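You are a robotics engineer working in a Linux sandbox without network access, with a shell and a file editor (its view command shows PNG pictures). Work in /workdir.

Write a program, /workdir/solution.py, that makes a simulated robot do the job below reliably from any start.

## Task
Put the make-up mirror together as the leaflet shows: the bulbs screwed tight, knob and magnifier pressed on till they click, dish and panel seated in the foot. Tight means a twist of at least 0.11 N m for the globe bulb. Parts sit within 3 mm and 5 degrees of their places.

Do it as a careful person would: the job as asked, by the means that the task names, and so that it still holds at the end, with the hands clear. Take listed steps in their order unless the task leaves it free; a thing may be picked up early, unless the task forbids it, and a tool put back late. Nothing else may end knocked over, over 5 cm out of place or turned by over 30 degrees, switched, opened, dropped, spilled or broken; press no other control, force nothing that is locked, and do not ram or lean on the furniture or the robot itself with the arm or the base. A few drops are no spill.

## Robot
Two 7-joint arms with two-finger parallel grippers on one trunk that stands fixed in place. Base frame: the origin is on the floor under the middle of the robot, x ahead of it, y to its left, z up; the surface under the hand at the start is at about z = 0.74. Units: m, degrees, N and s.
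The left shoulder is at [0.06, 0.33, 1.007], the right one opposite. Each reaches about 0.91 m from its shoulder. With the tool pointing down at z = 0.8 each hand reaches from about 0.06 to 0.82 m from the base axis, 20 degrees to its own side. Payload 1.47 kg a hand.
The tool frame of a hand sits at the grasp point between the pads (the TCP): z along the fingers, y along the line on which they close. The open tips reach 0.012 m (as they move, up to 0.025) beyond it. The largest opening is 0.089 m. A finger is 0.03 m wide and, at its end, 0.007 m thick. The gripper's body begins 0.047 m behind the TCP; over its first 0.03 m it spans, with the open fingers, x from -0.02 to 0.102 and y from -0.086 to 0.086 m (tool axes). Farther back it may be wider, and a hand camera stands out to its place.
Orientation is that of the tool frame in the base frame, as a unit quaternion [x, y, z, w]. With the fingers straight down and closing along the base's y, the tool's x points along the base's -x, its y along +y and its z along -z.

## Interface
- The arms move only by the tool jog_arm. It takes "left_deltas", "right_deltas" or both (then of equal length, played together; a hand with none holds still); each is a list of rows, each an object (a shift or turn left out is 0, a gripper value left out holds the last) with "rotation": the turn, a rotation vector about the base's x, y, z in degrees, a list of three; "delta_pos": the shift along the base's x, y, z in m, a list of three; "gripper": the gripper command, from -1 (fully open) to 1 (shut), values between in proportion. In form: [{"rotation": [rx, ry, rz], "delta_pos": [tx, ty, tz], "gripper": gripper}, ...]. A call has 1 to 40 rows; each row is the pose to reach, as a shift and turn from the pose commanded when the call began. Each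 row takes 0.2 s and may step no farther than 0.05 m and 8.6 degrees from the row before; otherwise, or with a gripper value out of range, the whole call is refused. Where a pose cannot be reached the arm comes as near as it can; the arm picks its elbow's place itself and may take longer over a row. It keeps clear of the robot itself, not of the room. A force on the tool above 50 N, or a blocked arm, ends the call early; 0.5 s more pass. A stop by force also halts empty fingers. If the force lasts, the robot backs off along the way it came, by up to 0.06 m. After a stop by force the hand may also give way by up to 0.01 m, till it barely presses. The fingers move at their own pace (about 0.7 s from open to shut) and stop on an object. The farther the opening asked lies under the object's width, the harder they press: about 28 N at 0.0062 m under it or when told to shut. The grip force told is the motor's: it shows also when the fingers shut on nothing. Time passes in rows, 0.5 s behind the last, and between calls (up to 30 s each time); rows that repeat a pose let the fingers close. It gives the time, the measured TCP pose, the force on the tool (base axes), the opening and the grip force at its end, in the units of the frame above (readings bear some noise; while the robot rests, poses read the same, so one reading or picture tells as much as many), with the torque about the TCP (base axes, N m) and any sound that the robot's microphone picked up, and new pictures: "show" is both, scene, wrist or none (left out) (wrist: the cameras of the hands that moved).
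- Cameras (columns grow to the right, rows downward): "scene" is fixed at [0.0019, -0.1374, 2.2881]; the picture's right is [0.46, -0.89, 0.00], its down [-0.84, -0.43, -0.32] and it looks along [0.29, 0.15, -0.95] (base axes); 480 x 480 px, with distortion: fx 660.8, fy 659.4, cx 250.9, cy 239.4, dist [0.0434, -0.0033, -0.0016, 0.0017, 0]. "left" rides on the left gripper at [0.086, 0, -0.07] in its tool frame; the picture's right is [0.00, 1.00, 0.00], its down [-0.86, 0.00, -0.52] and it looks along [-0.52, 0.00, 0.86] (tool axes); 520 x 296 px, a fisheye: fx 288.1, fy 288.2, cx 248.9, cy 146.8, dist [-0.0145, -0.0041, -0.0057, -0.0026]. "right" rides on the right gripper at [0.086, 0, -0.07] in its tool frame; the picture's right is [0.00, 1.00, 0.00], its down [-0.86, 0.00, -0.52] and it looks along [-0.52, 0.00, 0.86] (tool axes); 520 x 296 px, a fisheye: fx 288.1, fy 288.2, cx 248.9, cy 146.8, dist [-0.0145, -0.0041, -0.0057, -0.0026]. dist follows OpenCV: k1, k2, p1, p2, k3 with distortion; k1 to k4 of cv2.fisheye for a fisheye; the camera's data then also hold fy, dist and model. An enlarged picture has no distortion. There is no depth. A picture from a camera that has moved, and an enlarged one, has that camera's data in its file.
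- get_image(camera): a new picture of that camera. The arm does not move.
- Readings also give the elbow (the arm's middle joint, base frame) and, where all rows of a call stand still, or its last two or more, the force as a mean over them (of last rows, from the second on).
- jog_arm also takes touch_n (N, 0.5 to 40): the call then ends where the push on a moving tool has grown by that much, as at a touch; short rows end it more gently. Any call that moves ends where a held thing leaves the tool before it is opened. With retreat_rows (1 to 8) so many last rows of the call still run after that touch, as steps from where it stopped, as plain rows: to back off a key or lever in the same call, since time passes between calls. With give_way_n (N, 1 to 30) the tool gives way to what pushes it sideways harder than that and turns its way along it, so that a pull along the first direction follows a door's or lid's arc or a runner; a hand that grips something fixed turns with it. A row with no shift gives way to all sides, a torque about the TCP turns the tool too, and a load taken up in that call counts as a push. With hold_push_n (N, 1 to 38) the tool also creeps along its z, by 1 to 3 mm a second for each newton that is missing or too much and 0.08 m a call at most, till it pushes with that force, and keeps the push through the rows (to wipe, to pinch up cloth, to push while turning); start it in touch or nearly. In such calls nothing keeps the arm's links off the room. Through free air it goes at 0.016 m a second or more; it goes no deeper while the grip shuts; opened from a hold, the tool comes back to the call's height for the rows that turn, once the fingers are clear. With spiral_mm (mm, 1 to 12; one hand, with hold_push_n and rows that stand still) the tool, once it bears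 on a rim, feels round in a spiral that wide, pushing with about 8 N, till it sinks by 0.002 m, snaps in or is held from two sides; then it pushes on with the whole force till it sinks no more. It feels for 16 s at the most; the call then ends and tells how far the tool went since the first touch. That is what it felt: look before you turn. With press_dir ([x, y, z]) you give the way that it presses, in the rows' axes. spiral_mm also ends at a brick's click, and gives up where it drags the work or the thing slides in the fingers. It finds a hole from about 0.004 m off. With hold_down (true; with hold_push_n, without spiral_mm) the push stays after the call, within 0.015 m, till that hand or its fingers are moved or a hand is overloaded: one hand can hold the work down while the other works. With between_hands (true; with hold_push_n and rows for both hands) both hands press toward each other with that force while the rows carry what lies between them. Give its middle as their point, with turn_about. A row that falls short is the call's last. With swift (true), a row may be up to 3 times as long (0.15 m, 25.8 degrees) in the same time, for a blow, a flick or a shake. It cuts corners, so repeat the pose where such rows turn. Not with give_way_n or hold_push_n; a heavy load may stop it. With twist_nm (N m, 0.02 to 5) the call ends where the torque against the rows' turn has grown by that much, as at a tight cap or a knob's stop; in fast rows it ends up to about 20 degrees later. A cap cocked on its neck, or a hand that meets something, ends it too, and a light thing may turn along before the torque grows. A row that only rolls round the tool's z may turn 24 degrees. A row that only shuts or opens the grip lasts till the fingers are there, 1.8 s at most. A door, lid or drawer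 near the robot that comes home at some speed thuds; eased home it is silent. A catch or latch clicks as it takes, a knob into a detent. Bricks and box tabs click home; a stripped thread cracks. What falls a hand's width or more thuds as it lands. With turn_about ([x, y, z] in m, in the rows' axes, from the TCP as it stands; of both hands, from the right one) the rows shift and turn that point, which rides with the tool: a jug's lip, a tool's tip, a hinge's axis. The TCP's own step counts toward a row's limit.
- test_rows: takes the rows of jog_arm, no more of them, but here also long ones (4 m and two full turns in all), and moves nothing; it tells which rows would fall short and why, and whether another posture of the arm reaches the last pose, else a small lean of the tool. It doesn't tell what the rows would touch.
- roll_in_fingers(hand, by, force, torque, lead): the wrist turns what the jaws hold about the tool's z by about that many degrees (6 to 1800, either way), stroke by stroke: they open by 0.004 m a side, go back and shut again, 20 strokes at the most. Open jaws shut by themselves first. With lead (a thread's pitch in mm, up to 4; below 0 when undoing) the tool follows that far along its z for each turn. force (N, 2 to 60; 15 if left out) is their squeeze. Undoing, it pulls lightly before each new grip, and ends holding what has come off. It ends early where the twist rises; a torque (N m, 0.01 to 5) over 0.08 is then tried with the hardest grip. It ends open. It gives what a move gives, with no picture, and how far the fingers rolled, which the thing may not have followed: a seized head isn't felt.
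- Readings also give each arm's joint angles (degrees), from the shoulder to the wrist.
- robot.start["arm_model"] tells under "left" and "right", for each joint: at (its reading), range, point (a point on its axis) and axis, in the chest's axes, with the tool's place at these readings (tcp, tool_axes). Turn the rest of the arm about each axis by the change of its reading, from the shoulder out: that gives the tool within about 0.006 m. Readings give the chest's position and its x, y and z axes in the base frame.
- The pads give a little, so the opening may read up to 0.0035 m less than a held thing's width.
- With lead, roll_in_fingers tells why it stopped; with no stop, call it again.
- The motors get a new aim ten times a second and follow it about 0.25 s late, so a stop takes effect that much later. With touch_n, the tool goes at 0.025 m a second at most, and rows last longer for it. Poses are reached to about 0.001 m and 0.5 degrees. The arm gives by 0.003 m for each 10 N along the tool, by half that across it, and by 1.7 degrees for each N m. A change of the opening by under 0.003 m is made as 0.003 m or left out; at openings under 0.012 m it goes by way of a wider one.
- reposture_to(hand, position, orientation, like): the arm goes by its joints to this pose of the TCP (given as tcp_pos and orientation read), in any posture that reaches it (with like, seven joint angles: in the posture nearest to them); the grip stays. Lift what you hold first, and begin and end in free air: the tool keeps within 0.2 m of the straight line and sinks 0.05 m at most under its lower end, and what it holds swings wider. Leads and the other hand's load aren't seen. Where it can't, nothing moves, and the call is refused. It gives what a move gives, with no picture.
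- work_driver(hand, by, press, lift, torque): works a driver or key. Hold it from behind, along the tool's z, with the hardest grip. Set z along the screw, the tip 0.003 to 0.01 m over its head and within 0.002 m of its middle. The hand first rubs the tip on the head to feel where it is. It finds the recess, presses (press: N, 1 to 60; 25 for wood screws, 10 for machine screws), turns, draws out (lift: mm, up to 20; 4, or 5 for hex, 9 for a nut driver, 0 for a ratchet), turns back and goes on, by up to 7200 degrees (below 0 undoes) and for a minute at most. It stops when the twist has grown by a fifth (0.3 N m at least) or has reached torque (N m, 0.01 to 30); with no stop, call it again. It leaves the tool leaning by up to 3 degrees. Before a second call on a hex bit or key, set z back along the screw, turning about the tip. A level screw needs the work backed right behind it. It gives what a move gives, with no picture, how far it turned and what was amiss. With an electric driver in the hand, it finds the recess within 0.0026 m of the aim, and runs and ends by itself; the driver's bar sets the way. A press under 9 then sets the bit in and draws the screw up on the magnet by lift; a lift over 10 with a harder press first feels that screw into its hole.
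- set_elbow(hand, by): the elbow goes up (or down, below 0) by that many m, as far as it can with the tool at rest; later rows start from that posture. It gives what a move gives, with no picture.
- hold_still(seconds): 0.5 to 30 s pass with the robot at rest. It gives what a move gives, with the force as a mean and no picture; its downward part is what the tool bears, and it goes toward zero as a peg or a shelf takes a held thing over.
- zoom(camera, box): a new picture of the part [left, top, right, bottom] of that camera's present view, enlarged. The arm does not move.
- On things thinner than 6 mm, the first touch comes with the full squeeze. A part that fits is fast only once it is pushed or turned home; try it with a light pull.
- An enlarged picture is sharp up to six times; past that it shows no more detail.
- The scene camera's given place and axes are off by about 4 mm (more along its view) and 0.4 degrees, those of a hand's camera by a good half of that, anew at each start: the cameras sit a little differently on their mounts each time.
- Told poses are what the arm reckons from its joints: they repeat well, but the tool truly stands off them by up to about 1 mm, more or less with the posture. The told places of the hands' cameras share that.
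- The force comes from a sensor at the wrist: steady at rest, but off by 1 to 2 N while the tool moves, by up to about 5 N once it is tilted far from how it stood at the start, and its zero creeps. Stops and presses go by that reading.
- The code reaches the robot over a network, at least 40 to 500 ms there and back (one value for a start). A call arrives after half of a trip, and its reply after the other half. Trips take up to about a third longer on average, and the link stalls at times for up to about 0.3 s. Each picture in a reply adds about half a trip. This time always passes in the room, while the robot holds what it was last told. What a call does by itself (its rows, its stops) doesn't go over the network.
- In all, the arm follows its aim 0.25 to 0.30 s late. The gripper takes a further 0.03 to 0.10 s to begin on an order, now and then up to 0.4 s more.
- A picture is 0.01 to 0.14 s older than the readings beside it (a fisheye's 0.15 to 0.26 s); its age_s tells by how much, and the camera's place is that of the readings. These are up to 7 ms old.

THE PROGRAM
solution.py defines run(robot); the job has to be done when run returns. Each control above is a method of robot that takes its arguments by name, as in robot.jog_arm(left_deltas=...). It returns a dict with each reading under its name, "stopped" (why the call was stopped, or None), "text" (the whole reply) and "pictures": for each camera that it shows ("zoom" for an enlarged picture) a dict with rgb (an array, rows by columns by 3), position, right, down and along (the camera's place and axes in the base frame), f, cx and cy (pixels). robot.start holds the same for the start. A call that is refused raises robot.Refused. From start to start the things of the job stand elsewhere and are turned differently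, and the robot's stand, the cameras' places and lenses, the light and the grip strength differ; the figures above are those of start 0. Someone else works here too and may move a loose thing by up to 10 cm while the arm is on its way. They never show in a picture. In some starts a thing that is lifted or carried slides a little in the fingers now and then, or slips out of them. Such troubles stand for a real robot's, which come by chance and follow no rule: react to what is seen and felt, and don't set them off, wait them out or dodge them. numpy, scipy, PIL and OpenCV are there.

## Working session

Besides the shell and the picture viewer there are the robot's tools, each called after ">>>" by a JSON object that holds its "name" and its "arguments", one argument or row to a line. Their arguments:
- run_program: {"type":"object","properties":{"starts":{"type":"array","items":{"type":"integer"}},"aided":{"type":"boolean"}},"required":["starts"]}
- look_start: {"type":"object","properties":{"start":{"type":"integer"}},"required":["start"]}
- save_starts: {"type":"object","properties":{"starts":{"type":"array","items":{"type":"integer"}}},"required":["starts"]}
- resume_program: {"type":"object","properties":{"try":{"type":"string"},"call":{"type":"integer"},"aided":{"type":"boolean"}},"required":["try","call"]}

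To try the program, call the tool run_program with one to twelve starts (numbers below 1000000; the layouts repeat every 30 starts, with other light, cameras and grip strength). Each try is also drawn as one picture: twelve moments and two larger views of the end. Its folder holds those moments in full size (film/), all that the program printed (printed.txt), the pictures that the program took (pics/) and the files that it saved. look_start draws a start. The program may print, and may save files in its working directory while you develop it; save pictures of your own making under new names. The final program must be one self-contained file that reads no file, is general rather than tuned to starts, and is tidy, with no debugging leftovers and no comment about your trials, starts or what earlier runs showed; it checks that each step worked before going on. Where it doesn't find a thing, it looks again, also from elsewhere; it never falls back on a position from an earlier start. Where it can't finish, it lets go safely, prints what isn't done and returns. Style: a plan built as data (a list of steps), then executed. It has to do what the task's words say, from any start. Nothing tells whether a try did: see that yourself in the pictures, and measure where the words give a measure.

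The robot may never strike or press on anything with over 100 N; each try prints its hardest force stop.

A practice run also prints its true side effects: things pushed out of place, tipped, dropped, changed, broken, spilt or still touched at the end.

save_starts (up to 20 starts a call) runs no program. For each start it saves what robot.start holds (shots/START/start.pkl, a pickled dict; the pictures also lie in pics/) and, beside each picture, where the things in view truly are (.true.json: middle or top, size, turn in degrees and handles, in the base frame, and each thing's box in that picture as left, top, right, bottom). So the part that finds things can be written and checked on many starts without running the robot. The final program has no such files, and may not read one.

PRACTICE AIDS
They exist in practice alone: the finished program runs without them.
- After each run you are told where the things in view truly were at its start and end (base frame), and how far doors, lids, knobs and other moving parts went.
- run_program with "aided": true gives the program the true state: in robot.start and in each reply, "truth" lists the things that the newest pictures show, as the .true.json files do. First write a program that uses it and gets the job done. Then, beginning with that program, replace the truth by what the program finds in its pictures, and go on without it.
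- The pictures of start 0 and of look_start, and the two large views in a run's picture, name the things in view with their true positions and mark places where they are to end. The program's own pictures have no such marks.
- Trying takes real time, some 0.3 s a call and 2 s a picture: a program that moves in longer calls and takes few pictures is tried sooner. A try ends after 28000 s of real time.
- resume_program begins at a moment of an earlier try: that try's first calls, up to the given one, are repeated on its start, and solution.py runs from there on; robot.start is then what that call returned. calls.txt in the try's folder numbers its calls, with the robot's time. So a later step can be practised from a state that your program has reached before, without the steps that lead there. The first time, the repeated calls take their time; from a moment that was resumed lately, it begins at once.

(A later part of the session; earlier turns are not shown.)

```bash
cd /workdir/dev; cat src/40_kinds.py src/50_room.py src/60_looking.py
```

```text
# ------------------------------------------------------------------------------ the parts

TABLE = 0.74


def both(half):
    return -half, half


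def spots(xs, ys):
    return lattice(xs, ys, [0])


def ring(radius):
    return circle(radius)[0][::2]


RECESS, SHAFT = np.array([[-0.036, -0.03, 0], [0.036, -0.03, 0]])
FOOT = Kind(
    "foot",
    [block(both(0.1), both(0.057), (-0.035, 0)), drum(0.003, (0, 0.009), SHAFT[:2])],
    [block(both(0.1), both(0.057)), block(both(0.0357), (0.0075, 0.0205)),
     block((-0.063, -0.009), (-0.048, -0.012))],
    [("white", 0.7, np.vstack([spots(both(0.088), [-0.045, 0, 0.045]),
                               spots([-0.04, 0, 0.04], [0.032, 0.047]), spots([0.01], [-0.04])])),
     ("white", -0.3, spots(np.linspace(-0.028, 0.028, 5), [0.014]))],
    height=0.035, cell=0.004, least=(0.75, 0.8))

SOCKETS = spots(both(0.086), [-0.08, 0, 0.08])
PEG = np.array([0.026, -0.07, 0])
PANEL = Kind(
    "panel",
    [block(both(0.11), both(0.12), (-0.018, 0)),
     block(both(0.035), (-0.148, -0.12), (-0.015, -0.003))],
    [block(both(0.11), both(0.12)), block(both(0.062), both(0.106)),
     block(both(0.035), (-0.148, -0.11), (-0.003, -0.003)),
     *[drum(0.0132, at=socket[:2]) for socket in SOCKETS]],
    [("white", 0.7, spots([-0.1, -0.072, 0.072, 0.1], [-0.11, -0.05, -0.03, 0.03, 0.05, 0.11])),
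     ("white", -0.3, SOCKETS), ("copper", 0.1, spots([-0.025, 0, 0.025], [-0.14]))],
    height=0.048, cell=0.005, least=(0.72, 0.75))
FOAM = Kind("foam", [block(both(0.07), both(0.09), (-0.048, -0.018))], [], [])

HOLES = spots([-0.062, 0, 0.062], [0.015, 0.072])
TRAY = Kind(
    "tray",
    [block(both(0.082), (-0.0035, 0.0905), (-0.017, 0)),
     block(both(0.115), both(0.1075), (-0.017, -0.013)),
     *[block(both(0.115), (s * 0.1035, s * 0.1075), (-0.017, 0.001)) for s in (-1, 1)],
     *[block((s * 0.111, s * 0.115), both(0.1075), (-0.017, 0.001)) for s in (-1, 1)]],
    [block(both(0.111), both(0.1035), (0.001, 0.001)), block(both(0.082), (-0.0035, 0.0905)),
     *[drum(0.0065, at=hole[:2]) for hole in HOLES]],
    [("blue", 0.7, np.vstack([spots(both(0.103), np.linspace(-0.09, 0.09, 6)),
                              spots(np.linspace(-0.07, 0.07, 5), [-0.095, -0.025])])),
     ("blue", -0.3, spots([-0.07, -0.03, 0.03, 0.07], [0.01, 0.045, 0.08]))],
    height=0.017, cell=0.004, least=(0.5, 0.8))

KNOB = Kind("knob", [drum(0.0124, (-0.017, -0.001)), drum(0.0115, (-0.001, 0))],
            [drum(0.0115), drum(0.0122, (-0.017, -0.001), rims=[-1])],
            [("copper", 0.6, np.vstack([ring(0.004), ring(0.009)])), ("pink", -0.2, ring(0.016)),
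             ("white", -0.2, ring(0.004))], height=0.017, period=0, least=(0.4, 0.85))
DISH = Kind("dish", [block(both(0.0255), both(0.0165), (-0.0235, -0.0006))],
            [block(both(0.02555), both(0.01655), (-0.0235, -0.0006)),
             block(both(0.0234), both(0.0145), (-0.0006, -0.0006))],
            [("pink", 1.0, spots(np.linspace(-0.022, 0.022, 5), [-0.013, 0, 0.013]))],
            height=0.024, period=180, least=(0.45, 0.85), contrast=(0.3, 0.3, 2.5))
MAGNIFIER = Kind("magnifier", [drum(0.0258, (-0.014, -0.001))],
                 [drum(0.023), drum(0.0258, (-0.014, -0.001))],
                 [("dark", 0.6, ring(0.0247)), ("wood", -0.2, ring(0.012)),
                  ("blue", -0.2, ring(0.012))], height=0.014, period=0, least=(0.6, 0.68))
GLOBE = Kind("bulb", [ball(0.0165)], [ball(0.0165)],
             [("white", 0.7, np.vstack([ring(0.004), ring(0.011)])), ("white", -0.3, ring(0.024))],
             height=0.0165, period=0, least=(0.5, 0.91))
BULB = Kind(    # its z runs from the middle of the globe to the thread
    "bulb",
    [ball(0.0165), drum(0.0122, (0.008, 0.0116)), drum(0.0112, (0.011, 0.0142)),
     drum(0.0105, (0.014, 0.0219)), drum(0.0054, (0.0219, 0.0298)), drum(0.0027, (0.0298, 0.0326))],
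    [ball(0.0165), Spindle((0.0098, 0.0133), (0.011, 0.0124), (0.015, 0.011), (0.0215, 0.0105)),
     drum(0.0105, (0.0219, 0.0219)), Spindle((0.0232, 0.0054), (0.0298, 0.0054), (0.0326, 0.0027)),
     drum(0.0027, (0.0326, 0.0326))],
    [("white", 0.7, np.vstack([ring(0.007) + z * Z for z in (0.017, 0.02)])),
     ("wood", -0.15, ring(0.003) + 0.027 * Z), ("blue", -0.15, ring(0.003) + 0.027 * Z)],
    height=0.0165, period=0)
BULB_TIP = 0.0326 * Z
LEANING = Pose(R=turn(X, -28))
LEAFLET = Kind(
    "leaflet", [block(both(0.222), (0.001, 0.19), (0, 0.3)).moved(LEANING)],
    [block(both(0.21), (0, 0)),
     *[block((x, x), (0, 0), (0, 0.15)).moved(LEANING) for x in both(0.21)]],
    [("white", 0.5, spots(np.linspace(-0.2, 0.2, 21), [0.007, 0.014])),
     ("wood", 0.3, spots(np.linspace(-0.2, 0.2, 21), [-0.012, -0.024])),
     ("wood", 0.2, spots([-0.245, -0.225, 0.225, 0.245], [-0.005, 0.008]))],
    cell=0.004, least=(0.72, 0.85))


# ------------------------------------------------------------------------------- the room

ON_SHAFT = Pose(SHAFT + 0.018 * Z)                      # seats in the foot's frame
IN_RECESS = Pose(RECESS + 0.017 * Z)
IN_SLOT = Pose([0, 0.005, 0.121], axes(-Y, X))
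ON_PEG = Pose(PEG + 0.014 * Z)                          # in the panel's frame
THREAD_DOWN = axes(-Z, X)
STANDING = 0.0225                                       # of a globe's middle above the holder


class Thing:
    """A thing in the room. Where a hand or another thing carries it, it goes along with that."""

    def __init__(self, kind):
        self.kind, self.name = kind, kind.name
        self.carrier = self.local = None
        self.lost = True
        self.home = False       # whether it is fast in its place on the mirror
        self.turned = 0.0       # how far a bulb has been screwed in
        self.lay = None         # its pose when it was picked up
        self.snaps = 0          # how many catches had been heard before it was put on

    @property
    def pose(self):
        return self.local if self.carrier is None else self.carrier.pose @ self.local

    def put(self, pose, carrier=None):
        self.local = pose if carrier is None else carrier.pose.inv() @ pose
        self.carrier, self.lost = carrier, False

    def lose(self):
        self.put(self.pose)
        self.lost = True

    def solids(self, grown=0.0):
        return [] if self.lost else [solid.moved(self.pose, grown) for solid in self.kind.body]

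    def corners(self, margin=0.012):
        """The corners of a box round it, for framing a picture."""
        points = self.pose(self.kind.balls()[:, :3])
        margin += 0.015 * (self.kind is BULB)
        return lattice(*zip(points.min(axis=0) - margin, points.max(axis=0) + margin))


class Room:
    """What is known of the table and the things on it, and how to find them in pictures."""

    def __init__(self):
        kinds = TRAY, PANEL, FOOT, LEAFLET, KNOB, DISH, MAGNIFIER, *[BULB] * 6
        self.things = [Thing(kind) for kind in kinds]
        self.tray, self.panel, self.foot, self.leaflet = self.things[:4]
        self.knob, self.dish, self.magnifier, *self.bulbs = self.things[4:]
        self.foam = Thing(FOAM)
        self.wall = -0.5        # the y of the wall on the right

    def missing(self):
        return [thing for thing in self.things if thing.lost]

    def bodies(self, skip=(), grown=0.0):
        return [solid for thing in (*self.things, self.foam) if thing not in skip
                for solid in thing.solids(grown)]

    def fixtures(self):
        """The table and the walls, with allowance for what is not found yet."""
        back = 0.75 if self.tray.lost else self.tray.pose.p[0] + 0.36
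        top = TABLE + 0.058 * any(thing.local is None for thing in self.things)
        fixed = [block((0.2, 1.5), (-1, 1.2), (0, top)), block((back, 2), (-1, 1.2), (0, 2)),
                 block((-0.5, 1.5), (-1.5, self.wall), (0, 2))]
        if self.leaflet.lost:
            fixed.append(block((back - 0.16, 2), (-0.25, 0.45), (0, 1.01)))
        return fixed

    def solids(self, skip=()):
        """All that an arm has to keep clear of."""
        return self.fixtures() + self.bodies(skip)

    def clearances(self, thing, poses, skip=()):
        """How near the thing would come to any other at each of these poses."""
        skip = [thing, *skip, *[other for other in self.things if other.carrier is thing]]
        solids, own = self.bodies(skip), thing.kind.balls()
        points = np.vstack([carried(other.pose, other.kind.balls()) for other in self.things
                            if other not in skip and not other.lost])
        return np.array([min(gap(carried(pose, own), solids),
                             gap(carried(pose.inv(), points), thing.kind.body)) for pose in poses])

    def floor_at(self, point):
        """The height of what a small thing would lie on there."""
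        column = lattice([point[0]], [point[1]], np.arange(TABLE + 0.0475, TABLE, -0.001))
        solids = self.tray.solids()[:2] + self.foam.solids() + self.foot.solids()[:1]
        return max([z + 0.0005 for solid in solids for z in column[solid.distance(column) < 0, 2]],
                   default=TABLE)

    def loose(self):
        """The small parts that lie about."""
        return [thing for thing in self.things if thing.kind.small
                and not (thing.lost or thing.carrier or self.stands(thing.pose))]

    def neighbours(self, thing):
        """The small parts that lie near a thing, the nearest first."""
        near = {other: distance(other.pose.p, thing.pose.p) for other in self.loose()}
        return [other for other in sorted(near, key=near.get) if 0 < near[other] < 0.1]

    def holes(self):
        """Where the middles of the globes are when bulbs stand in the holder."""
        return self.tray.pose(HOLES + STANDING * Z)

    def stands(self, bulb):
        """Whether a bulb with this pose stands in the holder."""
        return np.linalg.norm(self.holes() - bulb.p, axis=1).min() < 0.007

    def set_down(self, kind, pose, view):
        """Slides a guess along the line of sight till it rests on what is under it."""
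        ray = pose.p - view.camera.p

        def at(height):
            return pose.shifted(ray * (height - pose.p[2]) / ray[2])

        if kind is GLOBE and self.stands(at(self.holes()[0, 2])):
            return at(self.holes()[0, 2])
        return at((self.floor_at(pose.p) if kind.small else TABLE) + kind.height)

    def identify(self, thing, view, around, span, screens, expected=False):
        """The pose of a thing that lies within span of a place in the view, or None. Where it
        is expected, the hand may hide more of it and shade its colours."""
        kind = GLOBE if thing.kind is BULB else thing.kind
        facing, turns = {LEAFLET: (-90, 40), TRAY: (0, 30)}.get(kind, (0, 180))
        guesses, good = kind.scan(view, flat(around, facing), span, turns, 4, screens), []
        if kind is LEAFLET:     # only its sides tell where along its lower edge it stands
            guesses = [guess @ Pose(by * X) for guess in guesses[:2]
                       for by in np.arange(-0.096, 0.1, 0.008)]
        if expected:
            guesses.append(flat(thing.pose.p, azimuth_of(thing.pose.x)))
        slack = [0.005, 0.005, 0, 0, 0, 5 if kind.period else 0]
        shown = 0.3 if expected else 0.7 if kind is LEAFLET else 0.55
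        for guess in guesses:
            found = fit(kind, self.set_down(kind, guess, view), [view], slack, 0.003, screens)
            colours = kind.colour_match(view, found.pose, screens)
            colours += expected * 5 * max(0.0, found.match - kind.least[0])
            if (found.seen > shown and colours > kind.least[1]
                    and found.match > kind.least[0] * (0.85 if expected else 1)):
                good.append(found)
        if not good:
            return None
        pose = max(good, key=lambda found: found.evidence).pose
        return Pose(pose.p, THREAD_DOWN) if kind is GLOBE else pose

    def find_globe(self, view, around, screens):
        """The pose of a globe near a place in an enlarged view, or None. Its size tells whether
        it rests on its side or is higher up, as when the bulb stands on its tip."""
        plane = Pose(around, axes(view.camera.p - around, X))
        guesses = [guess @ Pose(by) for guess in GLOBE.scan(view, plane, 0.024, 0, 2, screens)
                   for by in spots([-0.004, 0, 0.004], [-0.004, 0, 0.004])]
        found = max((fit(GLOBE, guess, [view], [0.005, 0.005, 0.012, 0, 0, 0], 0.003, screens)
                     for guess in (plane, *guesses)), key=lambda found: found.evidence)
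        resting = self.set_down(GLOBE, found.pose, view).p
        raised = found.pose.p[2] - resting[2]
        if (found.seen < 0.3 or found.match < (0.5 if raised < 0.005 else 0.72)
                or not -0.006 < raised < 0.024
                or GLOBE.colour_match(view, found.pose, screens) + 5 * found.match < 3.4):
            return None
        if raised < 0.005:
            found = fit(GLOBE, Pose(resting), [view], [0.005, 0.005, 0, 0, 0, 0], 0.002, screens)
        return Pose(found.pose.p, THREAD_DOWN)

    def orient(self, globe, before, views, screens):
        """The pose of the loose bulb with this globe, or None if it is no bulb at all; before is
        its orientation when it was last seen."""
        slack = [0.003, 0.003, 0.008 if len(views) > 1 else 0, 0, 0, 0]
        middle = fit(GLOBE, Pose(globe.p), views, slack, 0.003, screens).pose.p
        guesses = [Pose(middle, before)]
        for rise in (80, 50, 25, 0, -19, -50, -85):
            around = [Pose(middle, axes(heading(azimuth, rise), heading(azimuth + 90)))
                      for azimuth in range(0, 360, 12)]
            around.sort(key=lambda pose: -sum(BULB.colour_match(view, pose) for view in views))
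            guesses += around[:5]
        lowest, slack = self.floor_at(middle) - 0.004, [0.002, 0.002, 0.002, 8, 8, 0]
        found = max((fit(BULB, guess, views, slack, 0.002, screens) for guess in guesses
                     if guess(BULB_TIP)[2] > lowest), key=lambda found: found.evidence)
        return Pose(middle, found.pose.R) if found.match > 0.55 else None

    def find_wall(self, view):
        """The table ends at the wall on the right: sees how far its wood goes."""
        xs, ys = self.tray.pose.p[0] + np.linspace(-0.1, 0.1, 21), np.arange(-0.44, -0.7, -0.005)
        grid = lattice(xs, ys, [TABLE])
        wood = COLOURS["wood"](*view.colours(grid.reshape(len(xs), len(ys), 3), 0.003))
        wood = (wood * view.shows(grid).reshape(wood.shape)).mean(axis=0) > 0.4
        self.wall = min(self.wall, ys[np.argmin(wood)] + 0.012)


# -------------------------------------------------------------------------------- looking

VIEWPOINTS = [      # the hand, where its camera goes and what it looks at
    ("left", (0.33, 0.36), (0.44, 0.36)), ("right", (0.33, -0.2), (0.45, -0.2)),
    ("left", (0.38, 0.24), (0.64, 0.14)), ("right", (0.48, -0.2), (0.58, -0.22)),
    ("right", (0.36, 0.04), (0.48, 0.08)), ("right", (0.25, -0.26), (0.3, -0.3)),
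    ("left", (0.45, 0.4), (0.58, 0.36)), ("right", (0.5, -0.05), (0.7, 0.0)),
    ("right", (0.45, -0.3), (0.62, -0.38)), ("right", (0.27, 0.0), (0.3, 0.08))]
EYE_LEVEL = 1.16


class Job:
    """The two arms, the room and how far the work has come."""

    def __init__(self, robot):
        self.room = Room()
        self.left, self.right = (Arm(robot, side, self.room) for side in ("left", "right"))
        self.left.other, self.right.other = self.right, self.left
        self.work_place = None      # where the foot is to stand
        self.foot_placed = False    # whether it has been stood there
        self.panel_hold = None      # how the left hand has taken the panel
        self.steadied = False       # whether the left hand holds the mirror by its top
        self.unloaded = None        # the force that this hand read before it took hold
        self.in_socket = {}         # the bulb that each socket has taken
        reach = np.vstack([self.right.chain.link_balls(self.right.q),
                           carried(self.right.pose, self.right.balls())])
        self.room.wall = min(self.room.wall, (reach[:, 1] - reach[:, 3]).min() - 0.012)

    def screens(self, arm, thing):
        """What may stand between this arm's camera and the thing."""
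        carried_along = [other for other in self.room.things if other.carrier is thing]
        low = [self.room.foam, self.room.tray]
        return (self.room.bodies([thing, *low, *carried_along], 0.002) + arm.other.solids()
                + [solid for other in carried_along for solid in other.solids(0.001)])

    def look(self, arm, thing, earlier=()):
        """Finds a lying thing again in an enlarged picture of where it should be."""
        room, before = self.room, thing.pose
        view, screens = arm.view(thing.corners()), self.screens(arm, thing)
        if thing.kind is not BULB:
            pose = room.identify(thing, view, before.p, 0.012, screens, expected=True)
        else:
            pose = room.find_globe(view, before.p, screens)
            if pose and not room.stands(pose):
                pose = room.orient(pose, before.R, [*earlier, view], screens)
        if not pose:
            thing.lose()
            raise Trouble(f"the {thing.name} is not where it was")
        turns = np.arange(0, 360, thing.kind.period or 360)
        thing.put(min((pose @ spun(by) for by in turns),
                      key=lambda option: angle_between(option.x, before.x)))
        return view

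    def sight(self, arm, thing, views, slack, drifts=()):
        """The best fit of a thing that is held or mounted: where it is thought to be, unless a
        wider search, also from places to which it may have drifted, matches clearly better."""
        screens = self.screens(arm, thing)
        close = fit(thing.kind, thing.pose, views, slack, 0.001, screens)
        wide = max((fit(thing.kind, guess, views, slack, max(slack[:3]), screens)
                    for guess in (thing.pose, *drifts)), key=lambda found: found.evidence)
        return wide if wide.match > close.match + 0.04 else close

    def measure(self, arm, thing, views, slack, drifts=()):
        """Corrects the pose of a thing that is held or mounted, from pictures."""
        found = self.sight(arm, thing, views, slack, drifts)
        if found.match < 0.5:
            if thing in (self.room.foot, self.room.tray):
                thing.lose()
            raise Trouble(f"the {thing.name} is not seen clearly")
        thing.put(found.pose, thing.carrier)

    def align(self, arm, thing, view):
        """Shifts a view's camera till the thing shows where it is thought to be, so that whatever
        is measured in this view is right against that thing."""
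        found = self.sight(arm, thing, [view], [0.003, 0.003, 0.003, 0.3, 0.3, 1])
        if found.match < 0.5:
            raise Trouble(f"the {thing.name} is not seen clearly")
        view.camera = thing.pose @ found.pose.inv() @ view.camera
        return view

    def confirm(self, arm, thing):
        """Makes sure that a part sits where it has been put."""
        found = self.sight(arm, thing, [arm.view(thing.corners())], [0.003, 0.003, 0.001, 1, 1, 2])
        if found.match < 0.45 or distance(found.pose.p, thing.pose.p) > 0.004:
            thing.lose()
            raise Trouble(f"the {thing.name} does not sit in its place")

    def check_hand(self, arm):
        """Makes sure that the hand still holds its thing, and sees how that sits in it."""
        thing = arm.held
        if not arm.holds():
            raise Trouble(f"the {thing.name} has left the fingers")
        slack = [0.003, 0.003, 0.003, 4, 4, 2 * bool(thing.kind.period)]
        self.measure(arm, thing, [arm.view(thing.corners())], slack, arm.slips(6))


def survey(job, arm, place, target):
    """Looks down on the target from about that place, and notes the missing things there."""
    room = job.room
    if abs(place[1] - arm.other.pose.p[1]) < 0.36 and not (job.steadied or arm.other.held):
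        arm.other.park()
    offsets = (0, 0), (-0.08, 0), (0, -0.1), (0, 0.1), (-0.1, -0.15)
    try:
        arm.aim_camera(np.array([*target, TABLE]),
                       [(30 * np.hypot(*by), np.array([*np.add(place, by), EYE_LEVEL]))
                        for by in offsets])
    except NoRoom:
        return
    if arm.wood is None:
        arm.calibrate()
        arm.wood = arm.view().wood
    view, tray = arm.view(), room.tray
    if arm is job.right and not tray.lost:
        tray.put(room.identify(tray, view, tray.pose.p, 0.1, job.screens(arm, tray)) or tray.pose)
    take_stock(job, arm, view, target)
    if arm is job.right and not tray.lost:
        room.find_wall(view)


def search(job):
    """Looks from one place after another till nothing is missing, first where it was last."""
    room = job.room
    last = [("left" if thing is room.panel else "right", *(thing.pose.p[:2] - [[0.1, 0], [0, 0]]))
            for thing in room.missing() if thing.local]
    for side, place, target in last + VIEWPOINTS:
        arm = getattr(job, side)
        if room.missing() and not (arm is job.left and (job.steadied or arm.held)):
            survey(job, arm, place, target)
    names = [thing.name for thing in room.missing()]
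    if names:
        for thing in room.loose():      # one of them may have been taken for another
            thing.lose()
        raise Trouble("not found: " + ", ".join(names))


def look_over(job, thing):
    """Looks at a lying part from aside, and at what lies round it, since bulbs roll."""
    arm, middle = job.right, thing.pose.p
    across = azimuth_of(thing.pose.z) + 90 if thing.kind is BULB else 180
    arm.aim_camera(middle, [(abs(off) / 40 + (rise - 55) / 15 * (thing.kind is BULB),
                             middle + 0.24 * heading(across + side + off, rise))
                            for side, off, rise in product((0, 180), (0, 35, -35), (55, 75))],
                   range(0, 360, 45))
    whole = arm.view()
    for other in job.room.neighbours(thing):
        if whole.shows(other.corners(0)).mean() > 0.7:
            with suppress(Trouble):
                job.look(arm, other)
    take_stock(job, arm, whole, middle[:2])
    if job.room.missing():
        raise Trouble(f"the {job.room.missing()[0].name} is not where it was")
    return job.look(arm, thing)


def take_stock(job, arm, view, target):
    """Finds as many of the missing things as show in a picture; small ones may also have come
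    to lie on the foot or on the panel's rest."""
    room, absent = job.room, set()
    for thing in room.missing():
        kind, screens = thing.kind, job.screens(arm, thing)
        if kind in absent or kind.small and (room.tray.lost or arm is job.left):
            continue
        areas = [([*target, TABLE + kind.height + 0.012 * (kind is BULB)],
                  (0.42, 0.3) if kind is LEAFLET else (0.25, 0.32))]
        if kind.small and thing.local:
            areas += [([*base.pose.p[:2], room.floor_at(base.pose.p) + kind.height], 0.1)
                      for base in (room.foot, room.foam) if not base.lost]
        poses = (room.identify(thing, view, *area, screens) for area in areas)
        pose = next(filter(None, poses), None)
        if pose:
            thing.put(pose)
            if kind.small and not (kind is BULB and room.stands(pose)):
                with suppress(Trouble):
                    job.look(arm, thing)
        if thing.lost:
            absent.add(kind)
    if room.foam.lost and not room.panel.lost:
        room.foam.put(room.panel.pose)
```

```bash
cd /workdir/dev; cat src/70_handling.py src/90_plan.py; cat sim.py; diff src_033/80_steps.py src/80_steps.py | head -150
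```

```text
# ------------------------------------------------------------------------------- handling

WIDTHS = {KNOB: 0.025, DISH: 0.034, MAGNIFIER: 0.052, BULB: 0.033}


def corrected(job, arm, target, pose, earlier=()):
    """Looks at the target once more and returns the pose, planned for it, as it has to be now."""
    planned = target.pose
    job.look(arm, target, earlier)
    now, is_round = target.pose, not target.kind.period
    if not is_near(planned, now, 0.005, 15 if is_round else 4):
        raise Trouble(f"the {target.name} lies otherwise than it did")
    return pose.shifted(now.p - planned.p) if is_round else now @ planned.inv() @ pose


def reach(arm, goal, thing):
    """Feels its way to the goal, on which nothing is to be met."""
    arm.aim = arm.pose
    if arm.touch(goal.p - arm.pose.p, 5) and distance(goal.p, arm.pose.p) > 0.002:
        raise Trouble(f"the fingers met something on their way to the {thing.name}")


def close_on(arm, thing, near, grip, width):
    """Goes on from the near pose to the grip and takes hold of the thing there."""
    arm.settle_at(grip.shifted(near))
    reach(arm, grip, thing)
    try:
        arm.grip(width)
    except Trouble:
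        thing.lose()
        raise
    thing.lay = thing.pose
    arm.take_over(thing)


def take(job, thing, grips, earlier=()):
    """Picks a small part up with the right hand, in the best of the ways that grips offers."""
    arm = job.right
    widths = [WIDTHS[thing.kind]] + [0.052] * (thing.kind is DISH)
    for width, spare in product(widths, (0.014, 0.007)):
        try:
            _, near, grip = arm.go(grips(job, thing, width), width + spare, [thing])
        except NoRoom:
            continue
        reach(arm, near, thing)
        close_on(arm, thing, near.p - grip.p, corrected(job, arm, thing, grip, earlier), width)
        arm.shift(0.02 * Z, step=0.01)
        return arm.withdraw()
    raise NoRoom(f"there is no room to grip the {thing.name}")


def fetch(job, thing, grips):
    """Picks a small part up; lays its neighbours aside first if they leave no room."""
    earlier = [] if job.room.stands(thing.pose) else [look_over(job, thing)]
    for neighbour in job.room.neighbours(thing):
        try:
            return take(job, thing, grips, earlier)
        except NoRoom:
            with suppress(NoRoom):
                take(job, neighbour, steep_grips if neighbour.kind is BULB else flat_grips)
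        if job.right.held:
            lay_down(job)
    take(job, thing, grips, earlier)


def lying_pose(arm):
    """The orientation and height at which to let the held thing go on the table: tilted as it
    lay, a bulb with its thread lowered as far as the hand allows."""
    thing = arm.held
    rise = 90 - angle_between(thing.lay.z, Z)
    most = min(40, rise + 10) if thing.kind is BULB and rise > 0 else 0
    for by in np.linspace(most, 0, 9):
        pose = Pose(R=turn(heading(azimuth_of(thing.lay.z) + 90), by) @ thing.lay.R)
        own, hand = ((balls @ [0, 0, -1, 1]).max() for balls in (
            carried(pose, thing.kind.balls()), carried(pose @ thing.local.inv(), arm.balls())))
        if hand < own + 0.003:
            break
    return pose.R, TABLE + hand + 0.002


def lay_down(job):
    """Lays what the right hand holds on a free part of the table; a bulb with room for the hand
    behind its globe."""
    arm, room, thing = job.right, job.room, job.right.held
    job.check_hand(arm)
    R, height = lying_pose(arm)
    places = [Pose([*room.tray.pose.p[:2] + (x, y), height], turn(Z, by) @ R)
              for x, y, by in product(np.arange(-0.06, 0.22, 0.03), np.arange(-0.26, 0.02, 0.03),
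                                      range(0, 360, 45))]
    options, hand, solids = [], hand_balls(0.047), room.solids([thing])
    for place, free in zip(places, room.clearances(thing, places)):
        grip = place @ thing.local.inv()
        later = leaning_grip(place, max(20, angle_between(place.z, -Z) - 36), 1, 0.006)
        if free > 0.012 and place.p[1] > room.wall + 0.1:
            cramped = thing.kind is BULB and gap(carried(later, hand), solids[1:]) < 0.008
            cost = 100 * max(0.0, 0.045 - free) + 5 * cramped
            options.append((cost, [grip.shifted(0.04 * Z), grip]))
    grip = arm.go(options)[-1]
    arm.settle_at(grip.shifted(0.006 * Z))
    arm.touch(-0.009 * Z, 2.5, step=0.001)
    arm.release()
    arm.withdraw()


def way_in(grip, back=None):
    """The poses by which a grip is reached: to look from, to feel on from, and the grip."""
    back = -grip.z if back is None else back
    return [grip.shifted(0.065 * back), grip.shifted(0.03 * back), grip]


def flat_grips(job, thing, width):
    """Grips from above, the deeper and the more central the better."""
    if thing.kind is DISH:
        azimuths = azimuth_of(thing.pose.x) + np.array([0, 180]) + 90 * (width > 0.04)
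    else:
        azimuths = range(0, 360, 15)
    deepest = {KNOB: 0.0125, DISH: 0.014, MAGNIFIER: 0.0105}[thing.kind]
    for azimuth, less, aside, across in product(
            azimuths, (0, 0.003, 0.0055), (0, 0.005, -0.005, 0.01, -0.01), (0, 0.002, -0.002)):
        offset = Pose([aside, across, deepest - less - fingertip(width)])
        yield (400 * less + 4e4 * aside ** 2 + 800 * abs(across),
               way_in(Pose(thing.pose.p, axes(-Z, heading(azimuth))) @ offset))


def upright_grips(job, bulb, width):
    """Grips of a standing bulb along its axis, or leaning a little where it is cramped."""
    for azimuth, lean in product(range(0, 360, 15), (0, 7, -7, 14, -14)):
        R = turn(heading(azimuth + 90), lean) @ axes(-Z, heading(azimuth))
        yield 0.3 * abs(lean), way_in(Pose(bulb.pose.p, R) @ Pose(-GLOBE_IN_HAND))


def leaning_grip(bulb, lean, side, low, swing=0, roll=0):
    """A grip of a lying bulb from behind its globe, near the lower corner of the pads."""
    azimuth = azimuth_of(bulb.z)
    R = (turn(Z, swing) @ turn(heading(azimuth), roll)
         @ axes(heading(azimuth, lean - 90), side * heading(azimuth, lean)))
    return Pose(bulb.p, R) @ Pose([side * low, 0, -0.014 - low / 2])


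def into_holder(room, in_hand, drops=(0.003,)):
    """The ways to stand a bulb that sits so in the hand into a free hole of the holder; it is let
    go so far above its rest as one of the drops says."""
    taken = [bulb.pose.p for bulb in room.bulbs if not bulb.carrier]
    for hole, azimuth, drop in product(room.holes(), range(0, 360, 30), drops):
        if all(distance(hole, middle) > 0.02 for middle in taken):
            grip = Pose(hole + drop * Z, axes(-Z, heading(azimuth))) @ in_hand.inv()
            near_mirror = max(0.0, 0.1 - gap(balls_at(hole), room.panel.solids(), 0.1))
            yield (40 * near_mirror + 700 * drop,
                   [grip.shifted(0.04 * Z), grip.shifted(-0.02 * grip.z), grip])


def leaning_grips(job, bulb, width):
    """Grips of a lying bulb from which it can be stood into the holder."""
    tilt = angle_between(bulb.pose.z, -Z)
    hand, solids = hand_balls(width + 0.007), job.room.solids([bulb])
    for (off_axis, side), low, swing, roll in product(
            ((0, 1), (20, 1), (30, 1), (38, 1), (45, 1), (20, -1), (40, -1), (50, -1), (58, -1)),
            (0.003, 0.006, 0.009), (0, 13, -13), (0, 15, -15)):
        grip = leaning_grip(bulb.pose, tilt - off_axis, side, low, swing, roll)
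        if (tilt - off_axis > -10 and gap(carried(grip, hand), solids, 0.002) > 0.001
                and any(gap(carried(poses[-1], hand), solids, 0.003) > 0.002
                        for _, poses in into_holder(job.room, grip.inv() @ bulb.pose))):
            cost = 0.04 * off_axis + (side < 0) + 0.05 * (abs(swing) + abs(roll))
            yield cost + 100 * low + 2 * (low > 0.007), way_in(grip, unit(Z - grip.z))


def steep_grips(job, bulb, width):
    """Steep grips of a lying bulb, only good for laying it down elsewhere. Rolled and shallow,
    they keep one finger above a rim beside the bulb."""
    for lean, side, low, swing, roll, less in product((0, 15, -15, -30), (1, -1), (0.003, 0.009),
                                                      (0, 13, -13), (0, 15, -15, 24, -24), (0, 1)):
        grip = leaning_grip(bulb.pose, lean, side, low, swing, roll)
        grip = grip.shifted(-less * (0.007 - low / 2) * grip.z)
        yield 0.03 * (abs(lean) + abs(swing) + abs(roll)) + 100 * low + 2 * less, way_in(grip)


def stand_up(job, bulb):
    """Moves a lying bulb into the holder, where it can be gripped along its axis."""
    arm, room, tray = job.right, job.room, job.room.tray
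    try:
        if arm.held is not bulb:
            take(job, bulb, leaning_grips, [look_over(job, bulb)])
        job.check_hand(arm)
        _, behind, grip = arm.go(into_holder(room, bulb.local, (0.003, 0.006)))
    except NoRoom:
        if arm.held is not bulb:
            fetch(job, bulb, steep_grips)
        return lay_down(job)
    seat = tray.pose.inv() @ grip @ bulb.local
    job.measure(arm, tray, [arm.view()], [0.004, 0.004, 0, 0, 0, 2])
    job.check_hand(arm)
    if insert(arm, tray.pose @ seat, -Z, STANDING + 0.01 - seat.p[2], 2.5) > 0.003:
        raise Trouble("the bulb does not go into the holder")
    arm.release(by=0.007)
    arm.line(behind, step=0.01)
    arm.withdraw()
    bulb.put(Pose(tray.pose([*seat.p[:2], STANDING]), THREAD_DOWN))


def insert(arm, seat, way, lead, force):
    """Feeds what the hand holds into a seat whose mouth lies lead before it. If it sticks there,
    pushes harder and then feels round for the mouth. Returns by how much it stays short."""
    def short():
        return (seat.p - arm.held.pose.p) @ way

    def feed():
        arm.touch((short() + 0.003) * way, force, step=0.001 + lead / 30)

    arm.settle_at((seat @ arm.held.local.inv()).shifted(-(lead + 0.004) * way))
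    free = arm.force
    feed()
    if short() > 0.0015:
        arm.push(8, rows=int(5 + 400 * lead), press_dir=way.tolist())
        if short() > max(0.0025, 0.6 * lead):
            arm.push(9, rows=3, spiral_mm=4, press_dir=way.tolist())
        arm.bear(free - 3 * way, 2.0)
        if short() > 0.004:
            feed()
    return short()


# ------------------------------------------------------------------------------- the plan

@dataclass
class Step:
    name: str
    action: callable
    arguments: tuple = ()


PLAN = [
    Step("find the parts", search),
    Step("stand the foot facing the robot", place_foot),
    Step("put the knob on its shaft", put_on_foot, ("knob", ON_SHAFT, 0.008, 0.002)),
    Step("press the knob till it clicks", press_home, ("knob",)),
    Step("seat the dish", put_on_foot, ("dish", IN_RECESS, 0.007, 0.0)),
    Step("seat the panel", seat_panel),
    Step("steady the mirror", steady),
    *[Step(f"screw in bulb {i + 1}", fit_bulb, (socket,))
      for i, socket in enumerate((2, 5, 1, 4, 0, 3))],
    Step("put the magnifier on its peg", put_on_peg),
    Step("press the magnifier till it clicks", press_home, ("magnifier",)),
    Step("take the hands away", clear_hands)]
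ATTEMPTS = 10


def free_hands(job):
    """Notes what has left the fingers, and brings the hands back into free air."""
    job.right.rest()
    for arm in (job.right, job.left)[:2 - job.steadied]:
        if arm.held and not arm.holds():
            arm.held.lose()
            arm.held = None
        if not arm.held and arm.holds():
            arm.release()
        arm.withdraw()


def put_down(job):
    for arm in (job.right, job.left):
        if arm.held is job.room.foot:
            set_foot_down(arm, arm.held.pose)
        elif arm.held is job.room.panel:
            lay_panel_back(job)
        elif arm.held:
            lay_down(job)


def recover(job):
    """After a trouble: frees the hands and looks for what is missing or may have moved."""
    free_hands(job)
    search(job)
    foot = job.room.foot
    if job.steadied:
        if not job.right.held:
            steady(job)
    elif job.foot_placed and foot.carrier is not job.room.panel:
        if foot.carrier or not is_near(foot.pose, job.work_place, 0.02, 8):
            place_foot(job)


def attempt(job, step):
    """Does a step; after a trouble it tries again, and then prefers other ways."""
    arms = job.left, job.right
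    for arm in arms:
        arm.failed = []
    for trial in range(ATTEMPTS):
        try:
            if trial:
                recover(job)
            step.action(job, *step.arguments)
            return True
        except Trouble as trouble:
            print(f"{step.name}: {trouble}")
            for arm in arms:
                arm.failed += [arm.chosen] * bool(arm.chosen)
                arm.chosen = None
    return False


def give_up(job):
    """Puts down whatever the hands hold and takes them away."""
    for action in (free_hands, put_down, clear_hands):
        with suppress(Trouble):
            action(job)


def run(robot):
    job = Job(robot)
    for number, step in enumerate(PLAN):
        if not attempt(job, step):
            give_up(job)
            print("Not done: " + "; ".join(step.name for step in PLAN[number:-1]))
            return
    print("The mirror is put together.")
"""kinematic stand-in with perfect sight:  python3 sim.py first last [from_step stop_step]"""
import os,sys,glob,time,pickle,traceback
os.environ['OMP_NUM_THREADS']=os.environ['OPENBLAS_NUM_THREADS']='1'
exec(''.join(open(f).read() for f in sorted(glob.glob(os.environ.get('SRC','/workdir/dev/src')+'/*.py'))))
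np.set_printoptions(precision=3,suppress=True,linewidth=170)
V=int(os.environ.get('V',0))
class Fake:
    class Refused(Exception): pass
    def __init__(s,n):
        s.start=pickle.load(open(f'/workdir/shots/{n}/start.pkl','rb')); s.r=dict(s.start,stopped=None,text=''); s.n=0; s.twist=0
    def set(s,arm,pose,q):
        h=arm.side; s.r[h+'_tcp_pos']=pose.p; s.r[h+'_orientation']=Rotation.from_matrix(pose.R).as_quat(); s.r[h+'_joint angles']=np.degrees(q)
    def reposture_to(s,hand,position,orientation,like):
        s.n+=1; s.set(getattr(s.job,hand),Pose(position,Rotation.from_quat(orientation).as_matrix()),np.radians(like)); return dict(s.r)
    def hold_still(s,seconds): return dict(s.r)
    def jog_arm(s,left_deltas=None,right_deltas=None,**k):
        s.n+=1; arm=s.job.left if left_deltas else s.job.right; q=arm.q[None]; text=''; stopped=None; pose=arm.pose
        for row in left_deltas or right_deltas:
            goal=Pose(arm.aim.p+row['delta_pos'],Rotation.from_rotvec(row['rotation'],degrees=True).as_matrix()@arm.aim.R)
            q2,ok=arm.chain.solve(goal,q)
            if not ok[0] or arm.chain.slack(q2[0])<0 or np.abs(q2-q).max()>0.9:
                text='out of reach'
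                if V: print('   short',sys._getframe(4).f_code.co_name,goal.p,np.degrees(q[0]).round(),np.degrees(q2[0]).round(),ok)
                break
            if 'twist_nm' in k:
                s.twist+=np.degrees(q2[0,6]-q[0,6])
            q,pose=q2,goal
            if 'gripper' in row: s.r[arm.side+'_width']=(1-row['gripper'])/2*FULL_OPENING; s.r[arm.side+'_torque']=np.zeros(3)
            if 'twist_nm' in k and s.twist>900:
                s.twist=0; stopped='twist'; s.r[arm.side+'_torque']=-0.3*pose.z; break
        s.set(arm,pose,q[0]); return dict(s.r,text=text,stopped=stopped)
def _grip(self,width):
    self.open(width-0.001); self.width=width
Arm.grip=_grip
def _touch(self,by,force,step=0.002):
    who=sys._getframe(1).f_code.co_name
    d={'press_home':0.004,'set_foot_down':0.006,'lay_down':0.006}.get(who)
    self.shift(unit(by)*d if d else by,step=0.01); return bool(d)
Arm.touch=_touch
def _push(self,*a,**k): self.snaps+=1
Arm.push=_push; Arm.bear=lambda *a,**k:None; Arm.view=lambda *a,**k:None; Arm.calibrate=lambda s:None
def _look(self,arm,thing,earlier=()):
    if thing.kind is BULB and not thing.carrier and not self.room.stands(thing.pose):
        thing.put(Pose([*thing.pose.p[:2],self.room.floor_at(thing.pose.p)+0.0165],thing.pose.R))
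Job.look=_look; Job.measure=Job.confirm=Job.check_hand=lambda *a,**k:None; Job.align=lambda s,a,t,v:v
def insert(arm,seat,way,lead,force):
    g=seat@arm.held.local.inv(); arm.settle_at(g.shifted(-(lead+0.004)*way)); arm.line(g); return 0.0
def is_caught(*a): return True
def look_over(job,thing):
    arm, middle = job.right, thing.pose.p
    across = azimuth_of(thing.pose.z) + 90 if thing.kind is BULB else 180
    arm.aim_camera(middle, [(abs(off) / 40 + (rise - 55) / 15 * (thing.kind is BULB), middle + 0.24 * heading(across + side + off, rise))
                            for side, off, rise in product((0, 180), (0, 35, -35), (55, 75))], range(0, 360, 45))
    job.look(arm,thing)
def search(job): pass
def overlap(room,thing,pose,least):
    others=[t for t in room.things if t is not thing and not t.lost]
    own=carried(pose,thing.kind.balls())
    for t in others:
        solids=t.solids()
        if t is room.tray and thing.kind.small: solids=solids[:1]+solids[2:]
        if gap(own,solids)<max(least,0.02*(t is room.leaflet)) or gap(carried(t.pose,t.kind.balls()),[s.moved(pose) for s in thing.kind.body])<(least if t is not room.tray or not thing.kind.small else 0): return True
def layout(job,seed):
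    r=np.random.default_rng(seed); room=job.room; u=lambda a: r.uniform(-1,1,np.shape(a))*a
    s=np.array([r.choice([0,.05,.1,.15]),r.choice([0,0,0,-.05,-.05,-.1])])
    room.wall=-0.5+0.8*s[1]
    def place(thing,make,least):
        for _ in range(3000):
            pose=make()
            if not overlap(room,thing,pose,least): return thing.put(pose)
        raise SystemExit('no layout')
    room.tray.put(flat([*(s+[.398,-.125]+u([.025,.017])),TABLE+TRAY.height],u(9.)))
    place(room.panel,lambda:flat([*(s+[.404,.39]+u([.055,.045])),TABLE+PANEL.height],-90+u(23.)),0.01); room.foam.put(room.panel.pose)
    place(room.leaflet,lambda:flat([*(s+[.643,.14]+u([.04,.07])),TABLE],-90+u(16.)),0.01)
    place(room.foot,lambda:flat([*(s+[.41,.13]+u([.07,.06])),TABLE+FOOT.height],u(180.)),0.008)
    T=room.tray.pose
    room.knob.put(flat(T([-.078,-.056,-.013+KNOB.height]),0))
    holes=room.holes(); order=[1,3,5]+list(r.permutation([0,2,4])); k=r.choice([3,3,3,4,4,5])
    for b,i in zip(room.bulbs[:k],order): b.put(Pose(holes[i],THREAD_DOWN))
    def spot(h):
        while True:
            p=T([r.uniform(-.09,.17),r.uniform(-.2,.05),0]); f=room.floor_at(p)
            if f<TABLE+.01: return [*p[:2],f+h]
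    for t in (room.dish,room.magnifier): place(t,lambda:flat(spot(t.kind.height),u(180.)),0.003)
    for b in room.bulbs[k:]:
        def make():
            a=u(180.); return Pose(spot(.0165),axes(heading(a,r.choice([1,1,1,1,1,-19,-19,-9,8,30])),heading(a+90)))
        place(b,make,0.003)
    return s
def trial(seed,stop=99):
    robot=Fake(seed%30); job=robot.job=Job(robot); s=layout(job,seed); room=job.room; t0=time.time(); said=[]
    globals()['print']=lambda *a: (said.append(' '.join(map(str,a))), V and sys.stdout.write(said[-1]+'\n'))
    ok='ok'
    for i,step in enumerate(PLAN[:stop+1]):
        pickle.dump(0,open(os.devnull,'wb'))
        if V: print('== step',i,step.name,robot.n)
        try: good=attempt(job,step)
        except Exception: good=False; said.append(traceback.format_exc())
        if not good:
            ok=f'FAIL at {i}'
            if not os.environ.get('KEEP'):
                give_up(job); ok+=' STILL HOLDS'*bool(job.right.held or job.left.held)
            break
    del globals()['print']
    P=lambda t:f'{t.p[0]:.2f},{t.p[1]:.2f},{azimuth_of(t.x):.0f}'
    count={m:said.count(m) for m in said}
    print(seed,ok,f'{time.time()-t0:.0f}s moves {robot.n} stand {s} foam {P(room.foam.pose)} work',P(job.work_place) if job.work_place else '-',*([] if V else [f'| {n}x {m}' for m,n in count.items()]),flush=True)
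    return job
if __name__=='__main__':
    a=[int(x) for x in sys.argv[1:]]
    for seed in range(a[0],a[1]): trial(seed,*a[2:])
4a5,6
> PANEL_HOLDS = {     # where along its edge and at what angle the panel is taken, and the cost
>     (0.04, 0): 0.0, (-0.04, 0): 0.6, (0.04, 26): 3.0}
22a25,39
> def effort(job, panel, solids):
>     """How hard the arms have it among these solids with the upright panel at this pose."""
>     _, _, q = job.left.rate([(0, top_grip(panel, 5))], 0.045, solids)
>     if q is None:
>         return np.inf
>     total, solids = 0.0, solids + job.left.solids(q)
>     for socket, firsts in zip(SOCKETS[[3, 0, 2]], ([-45], [-45], [-45, -100])):
>         ways = [[bulb_grip(panel, socket, first + by) for by in (0, 25, 45, 65, 90)]
>                 for first in firsts]
>         if total < np.inf:
>             total += job.right.rate([(0, [way[0].shifted(0.04 * panel.z), *way]) for way in ways],
>                                     0.04, solids)[0]
>     return total
> 
> 
29,32c46,48
<     staying = [room.tray, room.foam, room.leaflet, room.magnifier]
<     staying += [bulb for bulb in room.bulbs if not room.stands(bulb.pose)]
<     staying = [solid for thing in staying for solid in thing.solids()]
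<     rated = []
---
>     gone = [room.foot, room.panel, room.knob, room.dish]
>     gone += [bulb for bulb in room.bulbs if room.stands(bulb.pose)]
>     staying, rated = room.bodies(gone, 0.002), []
37c53
<                           for roll in (-90, -60, -30, 0)) for socket in SOCKETS[[0, 3]]]
---
>                           for roll in (-75, -45, 0, 45)) for socket in SOCKETS[[0, 3]]]
45,46c61,62
<         if len(tried) < 30 and all(distance(place.p, other.p) > 0.025
<                                    or angle_between(place.x, other.x) > 15 for other in tried):
---
>         if (len(tried) < 40 or best[1] is None) and not any(
>                 is_near(place, other, 0.02, 15) for other in tried):
48,54c64
<             if not len(job.left.chain.postures(top_grip(place @ IN_SLOT, 5)[0])):
<                 continue
<             for socket in SOCKETS[[0, 3, 2]]:
<                 if cost < best[0]:
<                     grips = [bulb_grip(place @ IN_SLOT, socket, roll) for roll in (-100, -55, -10)]
<                     cost += job.right.posture([grips[0].shifted(-0.04 * grips[0].z), *grips],
<                                               [room.foot, room.panel, *room.bulbs])[0] / 2
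---
>             cost += effort(job, place @ IN_SLOT, room.fixtures() + staying) / 2
174c184
< def hook(panel, tilt, slant, opening):
---
> def hook(panel, hold, tilt=0, slant=0, opening=0.018):
176,179c186,190
<     edge = np.array([0.07, 0.04, -0.018]) + 0.18 * heading(180, tilt)
<     R = axes(heading(0, -slant), Y)
<     up = heading(0, 90 - slant)
<     return panel @ Pose(edge + up * opening / 2 + (0.035 - fingertip(opening)) * R[:, 2], R)
---
>     along, swing = hold
>     raised = Pose([0.07, along, -0.018], turn(Y, tilt))
>     edge = raised @ Pose([-0.18 - 0.015 * heading(swing)[1], 0, 0], turn(Z, swing))
>     slanted = Pose(R=axes(heading(0, tilt - slant), Y))
>     return panel @ edge @ slanted @ Pose([0, opening / 2, 0.035 - fingertip(opening)])
182c193
< def raising(lying):
---
> def raising(lying, hold):
184c195
<     return [(hook(lying, tilt, slant, opening), opening) for tilt, slant, opening in (
---
>     return [(hook(lying, hold, tilt, slant, opening), opening) for tilt, slant, opening in (
189c200
< def way_up(lying):
---
> def way_up(lying, hold):
191,193c202,204
<     under = hook(lying, 0, 35, 0.054).shifted(-0.001 * Z)
<     lifted = hook(lying, 0, 0, 0.018).shifted(0.24 * Z)
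<     turning = [lifted.turned(lifted.z, by, lifted.p) for by in (0, 45, 90)]
---
>     steps = [pose for pose, _ in raising(lying, hold)]
>     under = steps[0].shifted(-0.001 * Z)
>     lifted = hook(lying, hold).shifted(0.24 * Z - max(0.0, lying.p[0] - 0.4) * X)
195c206,219
<             lifted.shifted(-0.17 * Z), *turning]
---
>             steps[4], steps[-1].shifted(0.06 * Z),
>             *[lifted.turned(lying.x, by, lifted.p) for by in (0, 45, 90)]]
> 
> 
> def best_hold(job):
>     """The hold on the panel's edge with which the left arm lifts and seats it most easily."""
>     arm, room = job.left, job.room
> 
>     def cost(hold):
>         lifting, seating = way_up(room.panel.pose, hold), [hook(room.foot.pose @ IN_SLOT, hold)]
>         return (arm.rate([(0, lifting)], 0.054, arm.obstacles([room.panel, room.foam]))[0]
>                 + arm.rate([(PANEL_HOLDS[hold], seating)], 0.018, arm.obstacles([room.panel]))[0])
> 
>     return min(PANEL_HOLDS, key=cost)
204c228,229
<     arm.go([(0, way_up(panel.pose))], 0.054, [panel, job.room.foam])
---
>     hold = job.panel_hold = best_hold(job)
>     arm.go([(0, way_up(panel.pose, hold))], 0.054, [panel, job.room.foam])
206c231
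<     _, near, under, low, lifted, _, upright = way_up(panel.pose)
---
>     _, near, under, _, low, lifted, _, upright = way_up(panel.pose, hold)
210c235
<     for pose, opening in raising(panel.pose)[1:]:
---
>     for pose, opening in raising(panel.pose, hold)[1:]:
215c240
<     panel.local, arm.way_out = hook(Pose(), 0, 0, 0.018).inv(), None
---
>     panel.local, arm.way_out = hook(Pose(), hold).inv(), None
217c242
<     arm.line(lifted, step=0.02)
---
>     arm.line(lifted, step=0.02, swing=3)
223c248
<     hover, near, _, low, lifted, _, _ = way_up(panel.lay)
---
>     hover, near, _, _, low, lifted, _, _ = way_up(panel.lay, job.panel_hold)
226c251
<     for pose, opening in raising(panel.lay)[::-1]:
---
>     for pose, opening in raising(panel.lay, job.panel_hold)[::-1]:
```

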